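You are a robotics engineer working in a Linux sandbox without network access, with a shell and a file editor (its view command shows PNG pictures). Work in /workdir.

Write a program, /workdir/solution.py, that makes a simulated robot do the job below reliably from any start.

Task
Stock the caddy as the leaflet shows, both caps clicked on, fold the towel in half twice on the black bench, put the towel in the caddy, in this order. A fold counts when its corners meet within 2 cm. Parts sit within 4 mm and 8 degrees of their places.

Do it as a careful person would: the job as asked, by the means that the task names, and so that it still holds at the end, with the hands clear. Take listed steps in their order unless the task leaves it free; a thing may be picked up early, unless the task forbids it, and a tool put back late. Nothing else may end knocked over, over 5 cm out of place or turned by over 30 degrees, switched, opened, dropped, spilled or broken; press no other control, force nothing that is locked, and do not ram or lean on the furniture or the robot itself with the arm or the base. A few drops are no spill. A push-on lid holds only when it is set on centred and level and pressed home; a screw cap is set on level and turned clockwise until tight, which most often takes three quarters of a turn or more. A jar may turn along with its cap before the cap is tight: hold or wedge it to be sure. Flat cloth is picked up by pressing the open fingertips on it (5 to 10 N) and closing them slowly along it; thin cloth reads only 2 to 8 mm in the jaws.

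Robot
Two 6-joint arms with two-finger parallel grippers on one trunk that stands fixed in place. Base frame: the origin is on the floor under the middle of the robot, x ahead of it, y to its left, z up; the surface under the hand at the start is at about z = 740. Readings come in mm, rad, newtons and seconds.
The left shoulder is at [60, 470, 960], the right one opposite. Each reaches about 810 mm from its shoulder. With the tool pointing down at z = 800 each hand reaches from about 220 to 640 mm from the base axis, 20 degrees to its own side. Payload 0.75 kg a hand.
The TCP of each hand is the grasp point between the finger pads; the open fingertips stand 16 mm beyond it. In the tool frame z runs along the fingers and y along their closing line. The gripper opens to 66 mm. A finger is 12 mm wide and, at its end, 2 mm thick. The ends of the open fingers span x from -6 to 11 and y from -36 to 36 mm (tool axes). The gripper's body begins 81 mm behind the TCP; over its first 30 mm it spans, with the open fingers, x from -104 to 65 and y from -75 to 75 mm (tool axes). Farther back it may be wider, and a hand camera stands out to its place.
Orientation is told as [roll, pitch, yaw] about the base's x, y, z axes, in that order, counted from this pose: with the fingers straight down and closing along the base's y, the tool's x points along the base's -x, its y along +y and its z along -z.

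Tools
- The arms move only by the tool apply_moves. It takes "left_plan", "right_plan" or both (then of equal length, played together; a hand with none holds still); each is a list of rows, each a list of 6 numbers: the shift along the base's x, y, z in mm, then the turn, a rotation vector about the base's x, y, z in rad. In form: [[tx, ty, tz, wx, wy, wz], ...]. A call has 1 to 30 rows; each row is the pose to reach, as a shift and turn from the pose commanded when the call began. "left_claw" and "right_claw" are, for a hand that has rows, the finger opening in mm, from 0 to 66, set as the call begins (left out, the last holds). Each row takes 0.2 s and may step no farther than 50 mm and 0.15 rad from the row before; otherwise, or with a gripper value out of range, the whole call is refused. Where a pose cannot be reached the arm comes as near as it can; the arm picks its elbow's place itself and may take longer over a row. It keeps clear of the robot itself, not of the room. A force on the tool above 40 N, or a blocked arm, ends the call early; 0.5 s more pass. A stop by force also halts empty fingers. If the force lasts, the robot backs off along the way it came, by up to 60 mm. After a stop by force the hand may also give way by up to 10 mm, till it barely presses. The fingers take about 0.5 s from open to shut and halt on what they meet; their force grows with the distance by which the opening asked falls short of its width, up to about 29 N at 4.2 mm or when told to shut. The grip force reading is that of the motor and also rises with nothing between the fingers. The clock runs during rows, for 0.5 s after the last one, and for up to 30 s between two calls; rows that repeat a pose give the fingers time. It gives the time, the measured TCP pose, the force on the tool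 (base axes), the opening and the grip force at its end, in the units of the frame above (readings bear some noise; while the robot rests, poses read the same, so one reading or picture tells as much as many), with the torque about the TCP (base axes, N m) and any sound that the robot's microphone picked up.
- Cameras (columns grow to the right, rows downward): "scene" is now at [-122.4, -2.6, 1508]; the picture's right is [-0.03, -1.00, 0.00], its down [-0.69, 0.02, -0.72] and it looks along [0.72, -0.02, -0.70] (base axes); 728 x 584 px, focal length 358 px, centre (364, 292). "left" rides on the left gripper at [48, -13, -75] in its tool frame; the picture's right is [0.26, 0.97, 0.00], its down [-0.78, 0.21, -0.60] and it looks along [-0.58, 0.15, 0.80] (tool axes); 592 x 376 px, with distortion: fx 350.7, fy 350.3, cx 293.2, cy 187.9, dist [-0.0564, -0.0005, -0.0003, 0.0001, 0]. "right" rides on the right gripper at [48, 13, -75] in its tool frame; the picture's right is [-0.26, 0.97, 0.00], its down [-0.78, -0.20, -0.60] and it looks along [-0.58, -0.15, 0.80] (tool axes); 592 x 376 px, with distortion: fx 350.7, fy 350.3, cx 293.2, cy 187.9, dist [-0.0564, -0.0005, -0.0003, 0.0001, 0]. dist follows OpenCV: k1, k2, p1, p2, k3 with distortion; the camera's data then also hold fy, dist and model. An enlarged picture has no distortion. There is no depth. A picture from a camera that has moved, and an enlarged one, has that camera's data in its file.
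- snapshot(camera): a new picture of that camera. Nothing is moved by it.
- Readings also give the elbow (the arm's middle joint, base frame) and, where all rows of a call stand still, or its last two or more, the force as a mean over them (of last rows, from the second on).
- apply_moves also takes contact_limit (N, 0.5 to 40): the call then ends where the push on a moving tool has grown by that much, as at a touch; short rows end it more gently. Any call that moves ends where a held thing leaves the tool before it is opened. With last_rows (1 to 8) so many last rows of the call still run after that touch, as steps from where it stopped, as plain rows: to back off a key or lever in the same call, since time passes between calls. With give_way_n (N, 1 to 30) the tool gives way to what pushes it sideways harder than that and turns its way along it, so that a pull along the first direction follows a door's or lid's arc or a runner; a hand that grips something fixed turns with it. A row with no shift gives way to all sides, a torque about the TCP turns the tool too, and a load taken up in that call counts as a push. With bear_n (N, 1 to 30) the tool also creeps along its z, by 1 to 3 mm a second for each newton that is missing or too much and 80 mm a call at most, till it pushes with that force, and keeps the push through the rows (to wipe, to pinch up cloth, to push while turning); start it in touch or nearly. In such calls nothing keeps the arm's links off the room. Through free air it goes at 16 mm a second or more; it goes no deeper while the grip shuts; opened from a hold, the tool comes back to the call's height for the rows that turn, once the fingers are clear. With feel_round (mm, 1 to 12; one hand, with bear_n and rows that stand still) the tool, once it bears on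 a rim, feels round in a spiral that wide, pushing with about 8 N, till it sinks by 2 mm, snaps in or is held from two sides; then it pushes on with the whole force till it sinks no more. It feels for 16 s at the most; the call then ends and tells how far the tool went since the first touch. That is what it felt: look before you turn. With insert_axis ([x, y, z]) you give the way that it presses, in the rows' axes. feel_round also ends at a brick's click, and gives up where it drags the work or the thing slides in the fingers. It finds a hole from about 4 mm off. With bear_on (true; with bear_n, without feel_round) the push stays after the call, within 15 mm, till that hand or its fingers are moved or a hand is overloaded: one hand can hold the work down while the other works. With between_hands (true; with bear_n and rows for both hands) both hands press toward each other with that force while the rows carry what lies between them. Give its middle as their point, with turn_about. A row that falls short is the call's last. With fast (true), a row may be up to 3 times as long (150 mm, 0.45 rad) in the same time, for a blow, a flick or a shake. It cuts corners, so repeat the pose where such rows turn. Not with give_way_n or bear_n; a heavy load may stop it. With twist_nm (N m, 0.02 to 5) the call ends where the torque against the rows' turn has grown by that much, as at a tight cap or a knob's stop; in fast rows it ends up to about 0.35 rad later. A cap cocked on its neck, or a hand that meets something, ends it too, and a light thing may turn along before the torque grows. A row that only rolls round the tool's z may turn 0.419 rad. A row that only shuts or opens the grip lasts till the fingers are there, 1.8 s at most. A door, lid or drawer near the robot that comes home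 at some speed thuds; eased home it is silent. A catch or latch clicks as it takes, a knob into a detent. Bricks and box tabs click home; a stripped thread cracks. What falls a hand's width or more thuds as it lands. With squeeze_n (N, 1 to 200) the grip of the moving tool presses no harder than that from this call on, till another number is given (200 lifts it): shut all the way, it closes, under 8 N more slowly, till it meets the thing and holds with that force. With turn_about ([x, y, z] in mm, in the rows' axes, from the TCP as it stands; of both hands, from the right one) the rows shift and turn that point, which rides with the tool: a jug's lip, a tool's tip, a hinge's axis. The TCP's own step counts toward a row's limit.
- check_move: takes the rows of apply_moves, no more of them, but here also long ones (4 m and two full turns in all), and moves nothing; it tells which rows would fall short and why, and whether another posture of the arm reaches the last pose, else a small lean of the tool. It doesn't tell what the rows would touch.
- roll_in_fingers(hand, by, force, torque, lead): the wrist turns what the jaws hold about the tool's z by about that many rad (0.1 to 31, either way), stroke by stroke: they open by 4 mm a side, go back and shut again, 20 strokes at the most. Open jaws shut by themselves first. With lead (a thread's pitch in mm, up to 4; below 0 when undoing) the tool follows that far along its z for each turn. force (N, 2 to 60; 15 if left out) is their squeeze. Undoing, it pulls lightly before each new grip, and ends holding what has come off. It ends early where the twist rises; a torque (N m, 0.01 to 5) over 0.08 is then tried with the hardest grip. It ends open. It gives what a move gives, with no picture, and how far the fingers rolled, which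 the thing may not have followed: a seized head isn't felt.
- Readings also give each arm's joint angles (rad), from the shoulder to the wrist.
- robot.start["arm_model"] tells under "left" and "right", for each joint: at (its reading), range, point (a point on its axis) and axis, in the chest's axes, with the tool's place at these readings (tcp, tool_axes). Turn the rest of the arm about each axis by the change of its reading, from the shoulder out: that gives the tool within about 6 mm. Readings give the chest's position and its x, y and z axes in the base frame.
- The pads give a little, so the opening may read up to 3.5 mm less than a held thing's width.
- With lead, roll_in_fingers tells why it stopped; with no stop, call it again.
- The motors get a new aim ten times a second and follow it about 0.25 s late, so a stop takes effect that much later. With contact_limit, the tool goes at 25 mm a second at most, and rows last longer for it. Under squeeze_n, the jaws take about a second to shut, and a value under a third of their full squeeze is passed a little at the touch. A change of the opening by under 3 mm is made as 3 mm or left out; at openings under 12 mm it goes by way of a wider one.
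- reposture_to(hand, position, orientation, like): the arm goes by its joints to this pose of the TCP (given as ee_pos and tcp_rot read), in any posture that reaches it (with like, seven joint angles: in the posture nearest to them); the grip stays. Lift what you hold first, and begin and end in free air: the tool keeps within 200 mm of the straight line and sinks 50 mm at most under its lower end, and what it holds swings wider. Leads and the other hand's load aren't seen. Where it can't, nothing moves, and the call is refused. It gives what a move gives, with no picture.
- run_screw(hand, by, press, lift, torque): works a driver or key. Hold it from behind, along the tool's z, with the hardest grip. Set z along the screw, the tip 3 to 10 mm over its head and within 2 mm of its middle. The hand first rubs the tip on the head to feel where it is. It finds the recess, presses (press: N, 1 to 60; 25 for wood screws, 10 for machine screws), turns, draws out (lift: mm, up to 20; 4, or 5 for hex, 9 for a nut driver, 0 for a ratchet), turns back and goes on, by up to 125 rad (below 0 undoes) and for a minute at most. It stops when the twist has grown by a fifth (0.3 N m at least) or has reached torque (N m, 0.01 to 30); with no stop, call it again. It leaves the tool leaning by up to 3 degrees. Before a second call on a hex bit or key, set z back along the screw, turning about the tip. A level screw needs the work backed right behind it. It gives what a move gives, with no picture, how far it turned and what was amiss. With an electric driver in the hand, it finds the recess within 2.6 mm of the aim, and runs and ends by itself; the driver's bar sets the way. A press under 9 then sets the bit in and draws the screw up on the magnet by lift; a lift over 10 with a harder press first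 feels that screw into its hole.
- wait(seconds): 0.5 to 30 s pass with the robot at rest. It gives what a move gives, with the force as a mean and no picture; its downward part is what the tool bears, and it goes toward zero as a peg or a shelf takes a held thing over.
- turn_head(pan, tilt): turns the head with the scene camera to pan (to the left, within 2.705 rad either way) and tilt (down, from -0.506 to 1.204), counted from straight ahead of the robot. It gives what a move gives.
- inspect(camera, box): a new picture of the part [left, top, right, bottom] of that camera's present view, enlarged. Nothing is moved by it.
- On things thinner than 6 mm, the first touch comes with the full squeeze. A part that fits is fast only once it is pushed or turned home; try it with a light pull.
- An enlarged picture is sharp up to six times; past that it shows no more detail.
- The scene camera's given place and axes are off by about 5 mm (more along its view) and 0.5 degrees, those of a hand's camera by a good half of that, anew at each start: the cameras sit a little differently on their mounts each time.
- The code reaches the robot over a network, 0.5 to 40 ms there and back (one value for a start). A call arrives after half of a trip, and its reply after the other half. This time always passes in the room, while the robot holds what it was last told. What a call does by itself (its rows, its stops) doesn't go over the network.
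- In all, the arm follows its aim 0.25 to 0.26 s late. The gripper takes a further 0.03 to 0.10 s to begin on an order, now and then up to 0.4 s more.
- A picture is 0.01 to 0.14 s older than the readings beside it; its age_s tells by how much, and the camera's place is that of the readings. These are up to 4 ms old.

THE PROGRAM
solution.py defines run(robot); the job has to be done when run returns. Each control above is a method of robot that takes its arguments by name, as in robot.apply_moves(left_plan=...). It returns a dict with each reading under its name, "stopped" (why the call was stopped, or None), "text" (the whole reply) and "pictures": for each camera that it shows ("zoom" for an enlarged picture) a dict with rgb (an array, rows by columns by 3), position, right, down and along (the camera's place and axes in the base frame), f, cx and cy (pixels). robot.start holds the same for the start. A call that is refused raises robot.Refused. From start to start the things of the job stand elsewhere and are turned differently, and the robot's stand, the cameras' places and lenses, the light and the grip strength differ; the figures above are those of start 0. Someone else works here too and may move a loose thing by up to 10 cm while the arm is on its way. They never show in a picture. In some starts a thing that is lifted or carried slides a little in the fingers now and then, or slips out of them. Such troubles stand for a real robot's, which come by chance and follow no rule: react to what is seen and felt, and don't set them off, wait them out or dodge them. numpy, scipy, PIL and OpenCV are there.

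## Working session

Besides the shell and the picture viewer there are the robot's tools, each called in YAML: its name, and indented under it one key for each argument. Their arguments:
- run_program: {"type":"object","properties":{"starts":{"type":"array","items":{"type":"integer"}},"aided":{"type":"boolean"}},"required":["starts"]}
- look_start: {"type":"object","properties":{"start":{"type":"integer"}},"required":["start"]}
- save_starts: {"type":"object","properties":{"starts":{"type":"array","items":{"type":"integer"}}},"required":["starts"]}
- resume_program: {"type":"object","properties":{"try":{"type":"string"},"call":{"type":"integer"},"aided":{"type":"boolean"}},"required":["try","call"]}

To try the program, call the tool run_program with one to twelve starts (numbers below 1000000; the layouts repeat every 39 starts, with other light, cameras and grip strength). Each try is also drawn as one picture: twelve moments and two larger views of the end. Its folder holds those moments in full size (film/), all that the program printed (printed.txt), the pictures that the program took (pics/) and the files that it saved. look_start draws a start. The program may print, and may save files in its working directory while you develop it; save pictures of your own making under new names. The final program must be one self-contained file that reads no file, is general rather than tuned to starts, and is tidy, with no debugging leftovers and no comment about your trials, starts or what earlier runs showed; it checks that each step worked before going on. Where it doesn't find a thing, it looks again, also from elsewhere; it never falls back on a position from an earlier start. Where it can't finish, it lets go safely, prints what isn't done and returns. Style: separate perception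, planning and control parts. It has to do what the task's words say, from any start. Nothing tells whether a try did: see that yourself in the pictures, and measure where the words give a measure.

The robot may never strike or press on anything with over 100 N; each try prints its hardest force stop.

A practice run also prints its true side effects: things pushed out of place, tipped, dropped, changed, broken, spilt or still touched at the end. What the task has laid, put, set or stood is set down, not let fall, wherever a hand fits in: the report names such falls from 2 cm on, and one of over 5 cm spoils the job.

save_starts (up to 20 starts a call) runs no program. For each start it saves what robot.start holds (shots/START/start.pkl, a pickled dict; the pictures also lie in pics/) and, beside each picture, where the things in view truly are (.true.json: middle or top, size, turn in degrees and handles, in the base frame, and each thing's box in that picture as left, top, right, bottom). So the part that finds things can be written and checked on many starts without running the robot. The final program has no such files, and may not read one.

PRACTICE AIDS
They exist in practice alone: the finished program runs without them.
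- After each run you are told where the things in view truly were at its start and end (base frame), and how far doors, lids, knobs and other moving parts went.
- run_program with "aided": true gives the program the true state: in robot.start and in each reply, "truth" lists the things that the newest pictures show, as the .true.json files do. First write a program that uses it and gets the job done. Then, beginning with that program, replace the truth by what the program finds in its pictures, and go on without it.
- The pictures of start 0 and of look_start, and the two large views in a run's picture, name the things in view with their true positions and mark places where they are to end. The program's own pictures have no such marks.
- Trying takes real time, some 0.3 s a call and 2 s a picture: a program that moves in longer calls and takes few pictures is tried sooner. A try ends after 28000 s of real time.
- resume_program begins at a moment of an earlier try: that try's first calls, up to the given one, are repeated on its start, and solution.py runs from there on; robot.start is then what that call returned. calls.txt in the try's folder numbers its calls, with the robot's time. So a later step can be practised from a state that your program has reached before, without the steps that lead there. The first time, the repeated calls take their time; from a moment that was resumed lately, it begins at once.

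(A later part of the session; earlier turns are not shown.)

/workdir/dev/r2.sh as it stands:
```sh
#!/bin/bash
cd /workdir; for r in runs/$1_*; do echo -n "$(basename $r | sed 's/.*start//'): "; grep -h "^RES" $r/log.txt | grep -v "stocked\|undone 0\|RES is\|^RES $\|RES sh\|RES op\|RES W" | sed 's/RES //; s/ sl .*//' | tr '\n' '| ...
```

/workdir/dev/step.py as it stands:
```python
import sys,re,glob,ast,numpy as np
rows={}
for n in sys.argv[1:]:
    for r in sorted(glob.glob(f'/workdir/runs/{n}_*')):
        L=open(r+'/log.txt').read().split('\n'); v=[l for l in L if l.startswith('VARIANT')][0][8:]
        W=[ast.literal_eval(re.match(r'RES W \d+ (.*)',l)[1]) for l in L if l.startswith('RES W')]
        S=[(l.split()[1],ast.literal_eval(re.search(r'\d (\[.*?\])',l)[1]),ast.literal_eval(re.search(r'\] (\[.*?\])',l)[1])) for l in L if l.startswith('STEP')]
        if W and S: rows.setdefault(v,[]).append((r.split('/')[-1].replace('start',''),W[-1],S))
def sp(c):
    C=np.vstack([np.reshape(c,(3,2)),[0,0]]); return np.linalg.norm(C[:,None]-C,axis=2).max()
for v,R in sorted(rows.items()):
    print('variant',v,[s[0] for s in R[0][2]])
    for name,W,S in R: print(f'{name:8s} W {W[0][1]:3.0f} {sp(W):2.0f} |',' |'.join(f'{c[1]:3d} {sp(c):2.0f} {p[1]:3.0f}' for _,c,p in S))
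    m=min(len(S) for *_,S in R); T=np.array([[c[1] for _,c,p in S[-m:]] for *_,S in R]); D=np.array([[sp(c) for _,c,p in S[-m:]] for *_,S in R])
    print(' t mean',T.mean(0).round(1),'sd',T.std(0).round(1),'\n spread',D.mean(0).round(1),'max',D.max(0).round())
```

run_program:
  starts: [1,15,12,27,37,9,3,18,36,29,32,21]
  aided: true

```text
start 1: the program ran to its end; ended at 107 s after 67 calls; force stops 0; side effects: caddy towel is still touched; picture: runs/082_start1/film.png
truly, at the start (base frame, mm): round brush middle [244.0, 275.0, 768.0], turned 168.0 degrees; red tape roll middle [540.0, 407.0, 749.0], turned -113.0 degrees; blue tape roll middle [335.0, 242.0, 749.0], turned -109.0 degrees; waste bag roll middle [310.0, 405.0, 770.0], turned 28.0 degrees; peg cap middle [614.0, 235.0, 748.0], turned -56.0 degrees; peg cap middle [620.0, 350.0, 748.0], turned 21.0 degrees; towel middle [419.0, -24.0, 743.0], its own corners [[274.0, 190.0, 743.0], [261.0, -212.0, 743.0], [557.0, -231.0, 743.0], [571.0, 170.0, 743.0]], 100% lying open; black bench top [514.0, -30.0, 740.0], turned 0.0 degrees; caddy top [360.0, -375.0, 744.0], turned -90.0 degrees; caddy middle [398.0, -375.0, 790.0], turned -90.0 degrees
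truly, at the end (base frame, mm): round brush middle [244.0, 275.0, 768.0], turned 168.0 degrees; red tape roll middle [408.0, 516.0, 749.0], turned -113.0 degrees; blue tape roll middle [463.0, 515.0, 749.0], turned -109.0 degrees; waste bag roll middle [342.0, 513.0, 770.0], turned 28.0 degrees; peg cap middle [614.0, 235.0, 748.0], turned -56.0 degrees; peg cap middle [620.0, 350.0, 748.0], turned 21.0 degrees; towel middle [355.0, 457.0, 846.0], its own corners [[243.0, 529.0, 920.0], [441.0, 351.0, 743.0], [441.0, 338.0, 746.0], [253.0, 523.0, 909.0]], 25% lying open; black bench top [514.0, -30.0, 740.0], turned 0.0 degrees; caddy top [360.0, -375.0, 744.0], turned -90.0 degrees; caddy middle [398.0, -375.0, 790.0], turned -90.0 degrees; leaflet middle [713.0, -358.0, 873.0], turned -93.0 degrees
Setback: the towel measures 590 by 209 mm
Setback: the towel's edge is not where it should be

start 15: the program ran to its end; ended at 220 s after 144 calls; force stops 0; side effects: none; picture: runs/082_start15/film.png
truly, at the start (base frame, mm): round brush middle [697.0, 350.0, 768.0], turned -23.0 degrees; red tape roll middle [594.0, 323.0, 749.0], turned 7.0 degrees; blue tape roll middle [426.0, 238.0, 749.0], turned -90.0 degrees; waste bag roll middle [565.0, 233.0, 770.0], turned -97.0 degrees; peg cap middle [333.0, 224.0, 748.0], turned 162.0 degrees; peg cap middle [680.0, 186.0, 748.0], turned -170.0 degrees; towel middle [467.0, -38.0, 743.0], its own corners [[307.0, 166.0, 743.0], [321.0, -236.0, 743.0], [618.0, -236.0, 743.0], [604.0, 166.0, 743.0]], 100% lying open; black bench top [614.0, -30.0, 740.0], turned 0.0 degrees; caddy top [460.0, -375.0, 744.0], turned -90.0 degrees; caddy middle [498.0, -375.0, 790.0], turned -90.0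 degrees
truly, at the end (base frame, mm): round brush middle [697.0, 350.0, 768.0], turned -23.0 degrees; red tape roll middle [594.0, 323.0, 749.0], turned 7.0 degrees; blue tape roll middle [406.0, 514.0, 749.0], turned -90.0 degrees; waste bag roll middle [348.0, 513.0, 770.0], turned -98.0 degrees; peg cap middle [465.0, 515.0, 748.0], turned 161.0 degrees; peg cap middle [680.0, 186.0, 748.0], turned -170.0 degrees; towel middle [443.0, -401.0, 761.0], its own corners [[355.0, -326.0, 765.0], [368.0, -322.0, 747.0], [365.0, -321.0, 753.0], [353.0, -320.0, 759.0]], 24% lying open; black bench top [614.0, -30.0, 740.0], turned 0.0 degrees; caddy top [460.0, -375.0, 744.0], turned -90.0 degrees; caddy middle [497.0, -375.0, 790.0], turned -90.0 degrees

start 12: the program ran to its end; ended at 228 s after 154 calls; force stops 0; side effects: none; picture: runs/082_start12/film.png
truly, at the start (base frame, mm): round brush middle [458.0, 405.0, 768.0], turned 3.0 degrees; red tape roll middle [364.0, 427.0, 749.0], turned -58.0 degrees; blue tape roll middle [367.0, 337.0, 749.0], turned -120.0 degrees; waste bag roll middle [699.0, 206.0, 770.0], turned 132.0 degrees; peg cap middle [619.0, 348.0, 748.0], turned -80.0 degrees; peg cap middle [559.0, 253.0, 748.0], turned -177.0 degrees; towel middle [540.0, -32.0, 743.0], its own corners [[376.0, 168.0, 743.0], [398.0, -233.0, 743.0], [695.0, -226.0, 743.0], [673.0, 175.0, 743.0]], 100% lying open; black bench top [614.0, -30.0, 740.0], turned 0.0 degrees; caddy top [460.0, -375.0, 744.0], turned -90.0 degrees; caddy middle [498.0, -375.0, 790.0], turned -90.0 degrees
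truly, at the end (base frame, mm): round brush middle [347.0, 516.0, 768.0], turned 3.0 degrees; red tape roll middle [407.0, 516.0, 749.0], turned -58.0 degrees; blue tape roll middle [467.0, 517.0, 749.0], turned -118.0 degrees; waste bag roll middle [699.0, 206.0, 770.0], turned 132.0 degrees; peg cap middle [619.0, 348.0, 748.0], turned -80.0 degrees; peg cap middle [529.0, 517.0, 748.0], turned -176.0 degrees; towel middle [440.0, -391.0, 759.0], its own corners [[363.0, -314.0, 765.0], [369.0, -302.0, 747.0], [365.0, -296.0, 752.0], [360.0, -301.0, 759.0]], 26% lying open; black bench top [614.0, -30.0, 740.0], turned 0.0 degrees; caddy top [460.0, -375.0, 744.0], turned -90.0 degrees; caddy middle [498.0, -375.0, 790.0], turned -90.0 degrees

start 27: the program ran to its end; ended at 211 s after 145 calls; force stops 0; side effects: none; picture: runs/082_start27/film.png
truly, at the start (base frame, mm): round brush middle [417.0, 453.0, 768.0], turned -120.0 degrees; red tape roll middle [681.0, 152.0, 749.0], turned -125.0 degrees; blue tape roll middle [342.0, 334.0, 749.0], turned 35.0 degrees; waste bag roll middle [481.0, 223.0, 770.0], turned -109.0 degrees; peg cap middle [618.0, 357.0, 748.0], turned 127.0 degrees; peg cap middle [593.0, 235.0, 748.0], turned -39.0 degrees; towel middle [470.0, -26.0, 743.0], its own corners [[329.0, 191.0, 743.0], [309.0, -211.0, 743.0], [605.0, -236.0, 743.0], [625.0, 166.0, 743.0]], 100% lying open; black bench top [614.0, -30.0, 740.0], turned 0.0 degrees; caddy top [460.0, -375.0, 744.0], turned -90.0 degrees
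truly, at the end (base frame, mm): round brush middle [416.0, 440.0, 768.0], turned -117.0 degrees; red tape roll middle [681.0, 152.0, 749.0], turned -125.0 degrees; blue tape roll middle [404.0, 515.0, 749.0], turned 30.0 degrees; waste bag roll middle [346.0, 515.0, 770.0], turned -110.0 degrees; peg cap middle [618.0, 357.0, 748.0], turned 127.0 degrees; peg cap middle [593.0, 235.0, 748.0], turned -39.0 degrees; towel middle [439.0, -389.0, 758.0], its own corners [[363.0, -305.0, 767.0], [362.0, -304.0, 747.0], [359.0, -298.0, 752.0], [360.0, -301.0, 759.0]], 26% lying open; black bench top [614.0, -30.0, 740.0], turned 0.0 degrees; caddy top [460.0, -375.0, 744.0], turned -90.0 degrees; caddy middle [497.0, -375.0, 790.0], turned -90.0 degrees

start 37: the program ran to its end; ended at 244 s after 162 calls; force stops 0; side effects: none; picture: runs/082_start37/film.png
truly, at the start (base frame, mm): round brush middle [358.0, 423.0, 768.0], turned 113.0 degrees; red tape roll middle [572.0, 416.0, 749.0], turned 31.0 degrees; blue tape roll middle [478.0, 237.0, 749.0], turned -101.0 degrees; waste bag roll middle [501.0, 487.0, 770.0], turned -97.0 degrees; peg cap middle [356.0, 302.0, 748.0], turned 112.0 degrees; peg cap middle [563.0, 286.0, 748.0], turned -41.0 degrees; towel middle [516.0, -44.0, 743.0], its own corners [[365.0, 166.0, 743.0], [363.0, -236.0, 743.0], [660.0, -247.0, 743.0], [662.0, 154.0, 743.0]], 100% lying open; black bench top [614.0, -30.0, 740.0], turned 0.0 degrees; caddy top [460.0, -375.0, 744.0], turned -90.0 degrees; caddy middle [498.0, -375.0, 790.0], turned -90.0 degrees
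truly, at the end (base frame, mm): round brush middle [346.0, 511.0, 768.0], turned 113.0 degrees; red tape roll middle [572.0, 416.0, 749.0], turned 31.0 degrees; blue tape roll middle [406.0, 514.0, 749.0], turned -101.0 degrees; waste bag roll middle [581.0, 515.0, 770.0], turned -94.0 degrees; peg cap middle [461.0, 515.0, 748.0], turned 112.0 degrees; peg cap middle [528.0, 515.0, 748.0], turned -39.0 degrees; towel middle [456.0, -389.0, 758.0], its own corners [[374.0, -307.0, 765.0], [391.0, -300.0, 747.0], [387.0, -296.0, 753.0], [378.0, -296.0, 759.0]], 26% lying open; black bench top [614.0, -30.0, 740.0], turned 0.0 degrees; caddy top [460.0, -375.0, 744.0], turned -90.0 degrees; caddy middle [498.0, -375.0, 790.0], turned -90.0 degrees

start 9: the program ran to its end; ended at 215 s after 150 calls; force stops 0; side effects: none; picture: runs/082_start9/film.png
truly, at the start (base frame, mm): round brush middle [609.0, 299.0, 768.0], turned 67.0 degrees; red tape roll middle [354.0, 438.0, 749.0], turned -143.0 degrees; blue tape roll middle [387.0, 243.0, 749.0], turned 163.0 degrees; waste bag roll middle [280.0, 439.0, 770.0], turned -11.0 degrees; peg cap middle [248.0, 339.0, 748.0], turned 49.0 degrees; peg cap middle [434.0, 389.0, 748.0], turned -149.0 degrees; towel middle [452.0, -9.0, 743.0], its own corners [[294.0, 196.0, 743.0], [305.0, -206.0, 743.0], [602.0, -208.0, 743.0], [591.0, 194.0, 743.0]], 100% lying open; black bench top [514.0, -30.0, 740.0], turned 0.0 degrees; caddy top [360.0, -375.0, 744.0], turned -90.0 degrees; caddy middle [398.0, -375.0, 790.0], turned -90.0 degrees
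truly, at the end (base frame, mm): round brush middle [609.0, 299.0, 768.0], turned 67.0 degrees; red tape roll middle [354.0, 438.0, 749.0], turned -143.0 degrees; blue tape roll middle [345.0, 516.0, 749.0], turned 163.0 degrees; waste bag roll middle [280.0, 439.0, 770.0], turned -11.0 degrees; peg cap middle [248.0, 339.0, 748.0], turned 49.0 degrees; peg cap middle [406.0, 514.0, 748.0], turned -154.0 degrees; towel middle [334.0, -393.0, 760.0], its own corners [[270.0, -304.0, 767.0], [263.0, -300.0, 747.0], [263.0, -297.0, 753.0], [265.0, -297.0, 760.0]], 25% lying open; black bench top [514.0, -30.0, 740.0], turned 0.0 degrees; caddy top [360.0, -375.0, 744.0], turned -90.0 degrees; caddy middle [397.0, -375.0, 790.0], turned -90.0 degrees

start 3: the program ran to its end; ended at 218 s after 151 calls; force stops 0; side effects: none; picture: runs/082_start3/film.png
truly, at the start (base frame, mm): round brush middle [304.0, 242.0, 768.0], turned -52.0 degrees; red tape roll middle [310.0, 378.0, 749.0], turned -46.0 degrees; blue tape roll middle [644.0, 268.0, 749.0], turned -20.0 degrees; waste bag roll middle [240.0, 462.0, 770.0], turned 151.0 degrees; peg cap middle [223.0, 308.0, 748.0], turned -29.0 degrees; peg cap middle [552.0, 327.0, 748.0], turned 95.0 degrees; towel middle [369.0, -27.0, 743.0], its own corners [[236.0, 195.0, 743.0], [201.0, -206.0, 743.0], [496.0, -241.0, 743.0], [531.0, 159.0, 743.0]], 100% lying open; black bench top [514.0, -30.0, 740.0], turned 0.0 degrees; caddy top [360.0, -375.0, 744.0], turned -90.0 degrees; caddy middle [398.0, -375.0, 790.0], turned -90.0 degrees
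truly, at the end (base frame, mm): round brush middle [344.0, 514.0, 768.0], turned -51.0 degrees; red tape roll middle [404.0, 516.0, 749.0], turned -46.0 degrees; blue tape roll middle [644.0, 268.0, 749.0], turned -20.0 degrees; waste bag roll middle [240.0, 462.0, 770.0], turned 151.0 degrees; peg cap middle [223.0, 308.0, 748.0], turned -29.0 degrees; peg cap middle [467.0, 515.0, 748.0], turned 95.0 degrees; towel middle [353.0, -394.0, 760.0], its own corners [[281.0, -305.0, 766.0], [283.0, -310.0, 747.0], [284.0, -304.0, 752.0], [279.0, -293.0, 759.0]], 26% lying open; black bench top [514.0, -30.0, 740.0], turned 0.0 degrees; caddy top [360.0, -375.0, 744.0], turned -90.0 degrees; caddy middle [397.0, -375.0, 790.0], turned -90.0 degrees

start 18: the program ran to its end; ended at 221 s after 150 calls; force stops 0; side effects: none; picture: runs/082_start18/film.png
truly, at the start (base frame, mm): round brush middle [349.0, 470.0, 768.0], turned -139.0 degrees; red tape roll middle [593.0, 269.0, 749.0], turned 174.0 degrees; blue tape roll middle [245.0, 227.0, 749.0], turned 11.0 degrees; waste bag roll middle [318.0, 216.0, 770.0], turned 42.0 degrees; peg cap middle [566.0, 190.0, 748.0], turned -123.0 degrees; peg cap middle [321.0, 313.0, 748.0], turned -5.0 degrees; towel middle [389.0, -21.0, 743.0], its own corners [[237.0, 188.0, 743.0], [238.0, -215.0, 743.0], [535.0, -224.0, 743.0], [534.0, 179.0, 743.0]], 100% lying open; black bench top [514.0, -30.0, 740.0], turned 0.0 degrees; caddy top [360.0, -375.0, 744.0], turned -90.0 degrees; caddy middle [398.0, -375.0, 790.0], turned -90.0 degrees; leaflet middle [721.0, -337.0, 873.0], turned -91.0 degrees
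truly, at the end (base frame, mm): round brush middle [349.0, 456.0, 768.0], turned -143.0 degrees; red tape roll middle [593.0, 269.0, 749.0], turned 174.0 degrees; blue tape roll middle [245.0, 227.0, 749.0], turned 11.0 degrees; waste bag roll middle [350.0, 518.0, 770.0], turned 42.0 degrees; peg cap middle [413.0, 518.0, 748.0], turned -124.0 degrees; peg cap middle [467.0, 520.0, 748.0], turned -3.0 degrees; towel middle [338.0, -390.0, 758.0], its own corners [[272.0, -298.0, 766.0], [267.0, -299.0, 747.0], [267.0, -293.0, 752.0], [270.0, -293.0, 759.0]], 25% lying open; black bench top [514.0, -30.0, 740.0], turned 0.0 degrees; caddy top [360.0, -375.0, 744.0], turned -90.0 degrees; caddy middle [398.0, -375.0, 790.0], turned -90.0 degrees; leaflet middle [721.0, -337.0, 873.0], turned -91.0 degrees

start 36: the program ran to its end; ended at 231 s after 152 calls; force stops 0; side effects: none; picture: runs/082_start36/film.png
truly, at the start (base frame, mm): round brush middle [288.0, 407.0, 768.0], turned -9.0 degrees; red tape roll middle [334.0, 327.0, 749.0], turned -116.0 degrees; blue tape roll middle [329.0, 232.0, 749.0], turned -76.0 degrees; waste bag roll middle [440.0, 351.0, 770.0], turned 137.0 degrees; peg cap middle [672.0, 186.0, 748.0], turned 80.0 degrees; peg cap middle [258.0, 285.0, 748.0], turned -100.0 degrees; towel middle [375.0, -35.0, 743.0], its own corners [[216.0, 169.0, 743.0], [229.0, -233.0, 743.0], [526.0, -233.0, 743.0], [513.0, 169.0, 743.0]], 100% lying open; black bench top [514.0, -30.0, 740.0], turned 0.0 degrees; caddy top [360.0, -375.0, 744.0], turned -90.0 degrees; caddy middle [398.0, -375.0, 790.0], turned -90.0 degrees
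truly, at the end (base frame, mm): round brush middle [401.0, 513.0, 768.0], turned -10.0 degrees; red tape roll middle [464.0, 514.0, 749.0], turned -116.0 degrees; blue tape roll middle [525.0, 513.0, 749.0], turned -70.0 degrees; waste bag roll middle [345.0, 516.0, 770.0], turned 137.0 degrees; peg cap middle [672.0, 186.0, 748.0], turned 80.0 degrees; peg cap middle [258.0, 285.0, 748.0], turned -100.0 degrees; towel middle [356.0, -399.0, 760.0], its own corners [[277.0, -321.0, 766.0], [273.0, -328.0, 747.0], [273.0, -313.0, 751.0], [270.0, -317.0, 760.0]], 25% lying open; black bench top [514.0, -30.0, 740.0], turned 0.0 degrees; caddy top [360.0, -375.0, 744.0], turned -90.0 degrees; caddy middle [397.0, -375.0, 790.0], turned -90.0 degrees; leaflet middle [715.0, -346.0, 873.0], turned -90.0 degrees

start 29: the program ran to its end; ended at 220 s after 154 calls; force stops 0; side effects: none; picture: runs/082_start29/film.png
truly, at the start (base frame, mm): round brush middle [705.0, 365.0, 768.0], turned -7.0 degrees; red tape roll middle [392.0, 317.0, 749.0], turned -15.0 degrees; blue tape roll middle [491.0, 342.0, 749.0], turned 130.0 degrees; waste bag roll middle [706.0, 205.0, 770.0], turned 45.0 degrees; peg cap middle [445.0, 459.0, 748.0], turned -48.0 degrees; peg cap middle [409.0, 246.0, 748.0], turned 16.0 degrees; towel middle [528.0, -31.0, 743.0], its own corners [[379.0, 180.0, 743.0], [374.0, -222.0, 743.0], [670.0, -236.0, 743.0], [676.0, 166.0, 743.0]], 100% lying open; black bench top [664.0, -30.0, 740.0], turned 0.0 degrees; caddy top [510.0, -375.0, 744.0], turned -90.0 degrees
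truly, at the end (base frame, mm): round brush middle [705.0, 365.0, 768.0], turned -7.0 degrees; red tape roll middle [347.0, 515.0, 749.0], turned -15.0 degrees; blue tape roll middle [408.0, 517.0, 749.0], turned 130.0 degrees; waste bag roll middle [706.0, 205.0, 770.0], turned 45.0 degrees; peg cap middle [445.0, 459.0, 748.0], turned -48.0 degrees; peg cap middle [465.0, 515.0, 748.0], turned 15.0 degrees; towel middle [511.0, -398.0, 761.0], its own corners [[433.0, -316.0, 765.0], [428.0, -324.0, 747.0], [428.0, -315.0, 752.0], [430.0, -311.0, 759.0]], 25% lying open; black bench top [664.0, -30.0, 740.0], turned 0.0 degrees; caddy top [510.0, -375.0, 744.0], turned -90.0 degrees; caddy middle [547.0, -375.0, 790.0], turned -90.0 degrees

start 32: the program ran to its end; ended at 234 s after 156 calls; force stops 0; side effects: caddy brush on the floor; picture: runs/082_start32/film.png
truly, at the start (base frame, mm): round brush middle [355.0, 300.0, 768.0], turned -177.0 degrees; red tape roll middle [240.0, 232.0, 749.0], turned 104.0 degrees; blue tape roll middle [441.0, 380.0, 749.0], turned 118.0 degrees; waste bag roll middle [404.0, 223.0, 770.0], turned 135.0 degrees; peg cap middle [359.0, 405.0, 748.0], turned -56.0 degrees; peg cap middle [583.0, 207.0, 748.0], turned -145.0 degrees; towel middle [393.0, -95.0, 743.0], its own corners [[240.0, 113.0, 743.0], [242.0, -289.0, 743.0], [539.0, -297.0, 743.0], [537.0, 105.0, 743.0]], 100% lying open; black bench top [514.0, -80.0, 740.0], turned 0.0 degrees; caddy top [360.0, -425.0, 744.0], turned -90.0 degrees; caddy middle [398.0, -425.0, 790.0], turned -90.0 degrees
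truly, at the end (base frame, mm): red tape roll middle [240.0, 232.0, 749.0], turned 104.0 degrees; blue tape roll middle [464.0, 513.0, 749.0], turned 118.0 degrees; waste bag roll middle [346.0, 517.0, 770.0], turned 137.0 degrees; peg cap middle [521.0, 514.0, 748.0], turned -56.0 degrees; peg cap middle [583.0, 207.0, 748.0], turned -145.0 degrees; towel middle [358.0, -433.0, 757.0], its own corners [[276.0, -360.0, 770.0], [280.0, -359.0, 747.0], [270.0, -344.0, 748.0], [272.0, -349.0, 760.0]], 27% lying open; black bench top [514.0, -80.0, 740.0], turned 0.0 degrees; caddy top [360.0, -425.0, 744.0], turned -90.0 degrees; caddy middle [397.0, -425.0, 790.0], turned -90.0 degrees

start 21: the program ran to its end; ended at 250 s after 160 calls; force stops 0; side effects: none; picture: runs/082_start21/film.png
truly, at the start (base frame, mm): round brush middle [326.0, 361.0, 768.0], turned -10.0 degrees; red tape roll middle [272.0, 240.0, 749.0], turned 47.0 degrees; blue tape roll middle [500.0, 319.0, 749.0], turned -70.0 degrees; waste bag roll middle [521.0, 221.0, 770.0], turned -172.0 degrees; peg cap middle [697.0, 287.0, 748.0], turned -153.0 degrees; peg cap middle [636.0, 211.0, 748.0], turned 9.0 degrees; towel middle [431.0, -33.0, 743.0], its own corners [[286.0, 181.0, 743.0], [273.0, -221.0, 743.0], [570.0, -240.0, 743.0], [582.0, 162.0, 743.0]], 100% lying open; black bench top [564.0, -30.0, 740.0], turned 0.0 degrees; caddy top [410.0, -375.0, 744.0], turned -90.0 degrees; caddy middle [448.0, -375.0, 790.0], turned -90.0 degrees
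truly, at the end (base frame, mm): round brush middle [582.0, 513.0, 768.0], turned -16.0 degrees; red tape roll middle [465.0, 511.0, 749.0], turned 50.0 degrees; blue tape roll middle [523.0, 515.0, 749.0], turned -68.0 degrees; waste bag roll middle [348.0, 515.0, 770.0], turned 178.0 degrees; peg cap middle [697.0, 287.0, 748.0], turned -153.0 degrees; peg cap middle [636.0, 211.0, 748.0], turned 9.0 degrees; towel middle [388.0, -390.0, 758.0], its own corners [[315.0, -309.0, 768.0], [309.0, -308.0, 747.0], [307.0, -301.0, 752.0], [309.0, -300.0, 760.0]], 26% lying open; black bench top [564.0, -30.0, 740.0], turned 0.0 degrees; caddy top [410.0, -375.0, 744.0], turned -90.0 degrees; caddy middle [447.0, -375.0, 790.0], turned -90.0 degrees
```

```bash
cd /workdir && python3 dev/step.py 082
```

```text
variant 0 ['A', '(10,118,48)', '(70,30,30)', '(0,110,48)', '(60,36,44)', '(0,110,48)', '(50,36,44)', '(0,110,48)', '(40,36,44)', '(0,110,48)', '(50,34,44)', 'free']
082_12   W   2 13 |   5 16 540 | -3 13  69 | 14 20  64 |  3 10  64 |  6 12  64 |  2 10  64 |  5 11  64 |  2 11  64 |  8 14  64 |  3 11  64 | 12 18  64 | 12 18  64
082_15   W   0 17 |   3 20 543 |  2 17  49 |  9 17  48 |  4 16  48 |  6 15  48 |  2 15  48 |  3 15  48 |  1 15  48 |  3 15  48 |  1 15  48 |  4 15  48 |  4 15  48
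082_29   W   3 14 |   4 16 564 |-11 16  51 | -7 14  51 |-11 16  51 | -8 14  51 |-12 16  51 | -9 14  51 |-12 15  51 | -8 13  51 |-11 14  51 | -9 13  51 | -8 13  51
082_32   W   4 21 |  11 25 593 | -5 18  59 |  2 19  58 | -1 18  58 | -1 18  58 | -3 19  58 |  0 18  58 | -3 19  58 | -1 18  58 | -3 18  58 |  2 18  58 |  1 18  58
082_37   W  11 25 |  11 25 558 |  5 19  71 | 14 22  70 |  8 20  70 | 10 21  70 |  6 19  70 |  7 19  70 |  5 19  70 |  7 18  70 |  5 19  70 |  7 19  70 |  7 18  71
 t mean [ 6.8 -2.4  6.4  0.6  2.6 -1.   1.2 -1.4  1.8 -1.   3.2  3.2] sd [3.5 5.6 8.  6.5 6.4 6.2 5.6 5.9 5.8 5.7 7.  6.7] 
 spread [20.4 16.5 18.3 16.  16.  15.9 15.6 15.7 15.8 15.4 16.8 16.6] max [25. 19. 22. 20. 21. 19. 19. 19. 18. 19. 19. 18.]
variant 1 ['A', '(10,118,48)', '(70,30,30)', '(0,110,48)', '(60,36,44)', '(0,110,48)', '(50,36,44)', '(0,110,48)', '(40,36,44)', '(0,110,48)', '(50,30,30)', 'free']
082_18   W   6 15 |   6 15 555 |-13 17  88 |  6 14  83 | -7 10  83 | -2  8  83 | -7 11  83 |  1 10  83 | -5  9  83 | -2  8  83 | -6 10  83 |  0  9  83 | -1  7  84
082_21   W   3 15 |   5 17 548 | -6 14  73 |  6 16  68 | -2  9  68 |  0 11  68 | -4 10  68 | -1  9  68 | -4 10  68 |  0 11  68 | -4 10  68 |  0 11  68 |  1 11  69
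082_27   W   1 14 |   4 16 557 | -9 15  83 |  6 15  78 | -2  9  78 |  0  9  78 | -4  9  78 | -1  8  78 | -3  8  78 |  4 12  78 | -2  8  78 |  0  8  78 |  1  8  79
082_3    W   9 26 |   9 26 573 | -7 21  63 | -1 16  62 | -6 19  62 | -3 17  62 | -7 19  62 | -4 18  62 | -7 19  62 | -5 18  62 | -7 19  62 | -5 17  62 | -5 17  63
082_36   W   2 14 |   6 18 521 |-10 16  42 | -5 15  42 |-10 15  42 | -6 15  42 |-11 15  42 | -8 15  42 |-11 15  42 | -9 15  42 |-11 15  42 | -6 14  42 | -7 15  42
082_9    W   7 16 |   8 17 560 | -5 10  88 |  8 12  84 |  1  6  84 |  3  8  84 | -1  6  84 |  6 11  84 |  0  7  84 |  4 10  84 |  0  8  84 |  5 11  84 |  4 10  84
 t mean [ 6.3 -8.3  3.3 -4.3 -1.3 -5.7 -1.2 -5.  -1.3 -5.  -1.  -1.2] sd [1.7 2.7 4.7 3.7 2.8 3.1 4.3 3.4 4.7 3.6 3.7 3.8] 
 spread [18.3 15.5 14.7 11.5 11.6 11.8 12.  11.3 12.4 11.6 11.7 11.5] max [26. 21. 16. 19. 17. 19. 18. 19. 18. 19. 17. 17.]
```

```bash
cd /workdir && dev/r2.sh 081; dev/r2.sh 082; grep -v "^ #.*repos" runs/082_start1/log.txt | sed -n '/^towel/,$p' | cut -c1-260 | tail -42
```

```text
1: RES|F1 [10,-13] [-3,-12]|2 14 [[-11,0],[-3,-11],[-5,-13]]|3 15 [[-9,-3],[-2,-15],[-1,-10]]|
15: RES|F1 [5,-13] [-3,-8]|2 13 [[6,-2],[-3,-8],[5,-12]]|3 11 [[7,0],[-1,-5],[7,-9]]|
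18: RES|F1 [6,-9] [1,-9]|2 14 [[-11,0],[0,-9],[-6,-12]]|3 16 [[-9,4],[1,-8],[-3,-4]]|
23: RES|FAIL 80 the towel measures 408 by 186 mm|F1 [18,-21] [0,-15]|2 32 [[10,-19],[3,12],[1,6]]|3 25 [[-16,7],[1,-12],[0,-2]]|
26: RES|F1 [10,-18] [5,-17]|2 21 [[0,-9],[5,-16],[14,-16]]|3 23 [[13,-12],[9,-17],[20,-12]]|
27: RES|F1 [9,-14] [1,-12]|2 14 [[-9,-4],[1,-13],[0,-14]]|3 11 [[-3,-3],[1,-9],[2,-11]]|
29: RES|F1 [3,-11] [-1,-11]|2 13 [[-7,-2],[-1,-10],[-7,-11]]|3 11 [[-3,-3],[1,-11],[-3,-8]]|
3: RES|F1 [6,-13] [2,-8]|2 14 [[7,4],[2,-8],[11,-9]]|3 22 [[11,18],[5,-3],[14,2]]|
36: RES|F1 [8,-12] [3,-12]|2 14 [[0,-3],[3,-11],[5,-13]]|3 14 [[-2,-7],[2,-12],[5,-13]]|
37: RES|F1 [3,-11] [3,-11]|2 15 [[8,4],[3,-10],[8,-8]]|3 9 [[1,5],[3,-2],[8,-1]]|
62: RES|F1 [7,-14] [0,-12]|2 16 [[-2,-3],[1,-13],[0,-16]]|3 17 [[3,9],[4,-8],[7,-1]]|
9: RES|F1 [8,-12] [2,-10]|2 13 [[-3,2],[2,-10],[2,-10]]|3 12 [[-2,7],[2,-4],[4,-3]]|
1: RES|FAIL 62 the towel measures 590 by 209 mm|FAIL 66 the towel's edge is not where it should be|
12: RES|F1 [8,-10] [4,-9]|2 12 [[3,0],[3,-9],[6,-10]]|3 18 [[6,12],[4,-6],[9,-1]]|
15: RES|F1 [2,-11] [1,-11]|2 15 [[9,0],[1,-10],[10,-11]]|3 15 [[13,4],[3,-1],[15,-2]]|
18: RES|F1 [5,-9] [2,-10]|2 15 [[-9,0],[2,-10],[-5,-11]]|3 7 [[-5,-1],[0,-6],[-3,-6]]|
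21: RES|F1 [8,-12] [0,-10]|2 15 [[-11,-2],[0,-11],[-4,-14]]|3 11 [[-6,1],[2,-7],[0,-8]]|
27: RES|F1 [9,-13] [1,-11]|2 13 [[-6,-2],[1,-11],[-1,-13]]|3 8 [[-1,1],[3,-6],[2,-3]]|
29: RES|F1 [6,-10] [-1,-10]|2 15 [[-10,-2],[-1,-10],[-5,-14]]|3 13 [[-5,-8],[0,-9],[-2,-13]]|
3: RES|F1 [7,-12] [-1,-9]|2 24 [[2,7],[-1,-9],[0,-17]]|3 17 [[2,-5],[-1,-6],[4,-17]]|
32: RES|F1 [11,-14] [7,-13]|2 22 [[-10,-1],[8,-13],[-1,-12]]|3 18 [[4,1],[10,-15],[8,-10]]|
36: RES|F1 [9,-13] [-1,-12]|2 13 [[-5,-2],[-1,-12],[0,-13]]|3 15 [[-4,-7],[0,-15],[3,-11]]|
37: RES|F1 [0,-9] [4,-8]|2 22 [[13,10],[4,-9],[8,-11]]|3 18 [[17,7],[4,-4],[13,-4]]|
9: RES|F1 [7,-12] [2,-9]|2 15 [[-6,3],[1,-10],[-1,-10]]|3 10 [[-7,4],[0,-3],[-2,-3]]|
towel [416.2, -25.5, 746.0] 412.4 310.8 0.99 corners [273.4, 188.0] [257.4, -214.7] [548.8, -234.3] [566.3, 163.6] true [[274.0, 190.0, 743.0], [261.0, -212.0, 743.0], [557.0, -231.0, 743.0], [571.0, 170.0, 743.0]]
track [351.9, -377.9, 740.0] yaw 0.0 tilt 0.1 q 0.92 1.0 538 true [360.0, -375.0, 744.0] -90.0
towel [416.2, -25.5, 746.0] 412.4 310.8 0.99 corners [273.4, 188.0] [257.4, -214.7] [548.8, -234.3] [566.3, 163.6] true [[274.0, 190.0, 743.0], [261.0, -212.0, 743.0], [557.0, -231.0, 743.0], [571.0, 170.0, 743.0]]
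 # 36 61.9 apply L [273.4, 158.2, 777.5] F [-0.1, -1.4, 3.6] op 39.9 R [260.3, -178.5, 776.3] F [-0.1, -1.2, 2.8] op 39.9 {'left_claw': 40.0, 'right_claw': 40.0} 
settled 0 [1.1, 0.72]
edge left [270.6, 161.7, 746.0] d 3.67
edge right [257.1, -180.8, 746.0] d 3.17
RES sh -3.7 -3.2
 # 39 64.5 apply L [417.2, 159.0, 773.7] F [-4.2, 3.3, 2.7] op 54.0 R [403.7, -211.3, 774.8] F [-4.2, -2.6, 1.9] op 54.0 {'left_claw': 54.0, 'right_claw': 54.0} 
 # 40 65.2 apply L [420.2, 156.5, 774.3] F [-6.3, 4.8, 1.1] op 54.0 R [405.3, -209.8, 775.7] F [-5.5, -4.8, 1.8] op 54.0  
settled 1 [1.78, 1.38]
edge left [421.0, 172.3, 746.0] d -2.54
edge right [403.5, -223.7, 746.0] d -3.37
 # 43 66.0 apply L [420.2, 153.0, 773.6] F [-5.8, 6.7, 1.9] op 54.0 R [405.5, -204.5, 773.9] F [-5.9, -5.7, 2.6] op 54.0  
settled 1 [1.28, 1.28]
 # 44 66.9 apply L [418.9, 152.6, 762.2] F [0.7, -2.1, 2.9] op 54.0 R [407.3, -203.8, 763.5] F [0.7, -0.3, 1.8] op 54.0  
 # 45 68.4 apply L [418.9, 152.9, 759.9] F [-0.8, 1.4, 8.1] op 53.7 R [407.7, -203.8, 759.7] F [-2.1, -2.2, 8.2] op 54.0 {'bear_n': 3.0, 'insert_axis': [0.0, 0.0, -1.0]} 
pressed [-0.58, -0.97, -3.1] [2.74, 1.44, -3.3]
 # 46 74.0 apply L [421.3, 153.2, 762.3] F [0.9, -1.0, 6.1] op 2.7 R [407.4, -201.7, 760.0] F [-3.6, -3.4, 6.4] op 8.7 {'squeeze_n': 6, 'bear_n': 3.0, 'insert_axis': [0.0, 0.0, -1.0], 'left_claw': 0.0, 'right_claw': 0.0} 
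 # 47 74.9 apply L [421.3, 153.2, 762.4] F [1.4, -1.2, 6.5] op 2.7 R [407.4, -201.7, 760.1] F [-2.7, -3.5, 6.1] op 8.4 {'left_claw': 0.0, 'right_claw': 0.0, 'squeeze_n': 200, 'bear_n': 3.0, 'insert_axis': [0.0, 0.0, -1.0]} 
 # 48 76.5 apply L [416.2, 154.3, 781.1] F [0.0, -1.7, -4.5] op 2.4 R [403.4, -203.2, 779.7] F [-0.8, 1.5, -5.6] op 4.2  
RES op 2.4 4.2
 # 51 82.4 apply L [591.7, 332.0, 905.2] F [0.8, -1.0, 3.8] op 2.4 R [590.6, -26.3, 904.2] F [-11.3, -13.1, 0.7] op 4.2  
 # 52 86.9 apply L [365.2, 332.7, 759.4] F [2.9, -1.6, 3.8] op 2.4 R [366.0, -27.0, 760.2] F [2.4, 3.5, 1.5] op 4.5  
 # 53 88.5 apply R [367.1, -27.2, 761.5] F [-0.1, -3.6, 2.3] op 23.1 {'right_claw': 24.0} 
 # 54 90.2 apply R [330.8, -76.0, 785.2] F [2.9, 8.8, -5.1] op 23.7  
 # 55 91.5 apply R [331.4, -77.2, 818.9] F [1.6, 4.2, -4.4] op 59.7 {'right_claw': 60.0} 
 # 56 92.6 apply L [363.5, 333.6, 758.7] F [2.0, 0.4, -0.8] op 24.0 {'left_claw': 24.0} 
 # 57 94.4 apply L [330.4, 382.4, 784.5] F [1.6, -2.9, -7.5] op 24.3  
 # 58 95.7 apply L [330.2, 382.6, 819.9] F [1.9, -1.1, -6.1] op 60.3 {'left_claw': 60.0} 
 # 59 101.0 apply R [339.1, -479.5, 1029.8] F [-6.2, 0.5, -3.6] op 59.7  
 # 60 106.4 apply L [339.5, 480.5, 1030.0] F [-6.1, -0.1, -4.7] op 60.3  
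towel [422.7, 574.7, 752.0] 589.7 209.3 0.4 corners [597.3, 822.4] [297.4, 308.2] [434.8, 332.2] [614.3, 801.3] true [[243.0, 529.0, 920.0], [441.0, 351.0, 743.0], [441.0, 338.0, 746.0], [254.0, 524.0, 909.0]]
RES is 590 209
RES FAIL 62 the towel measures 590 by 209 mm
PICF 63
track [352.0, -377.9, 740.0] yaw 0.0 tilt 0.1 q 0.93 1.0 538 true [360.0, -375.0, 744.0] -90.0
towel [422.6, 575.2, 752.0] 591.0 209.4 0.4 corners [598.5, 823.0] [297.1, 308.1] [434.4, 332.1] [615.5, 798.1] true [[243.0, 528.0, 921.0], [441.0, 351.0, 743.0], [441.0, 338.0, 746.0], [253.0, 523.0, 910.0]]
RES FAIL 66 the towel's edge is not where it should be
PICF 67
```

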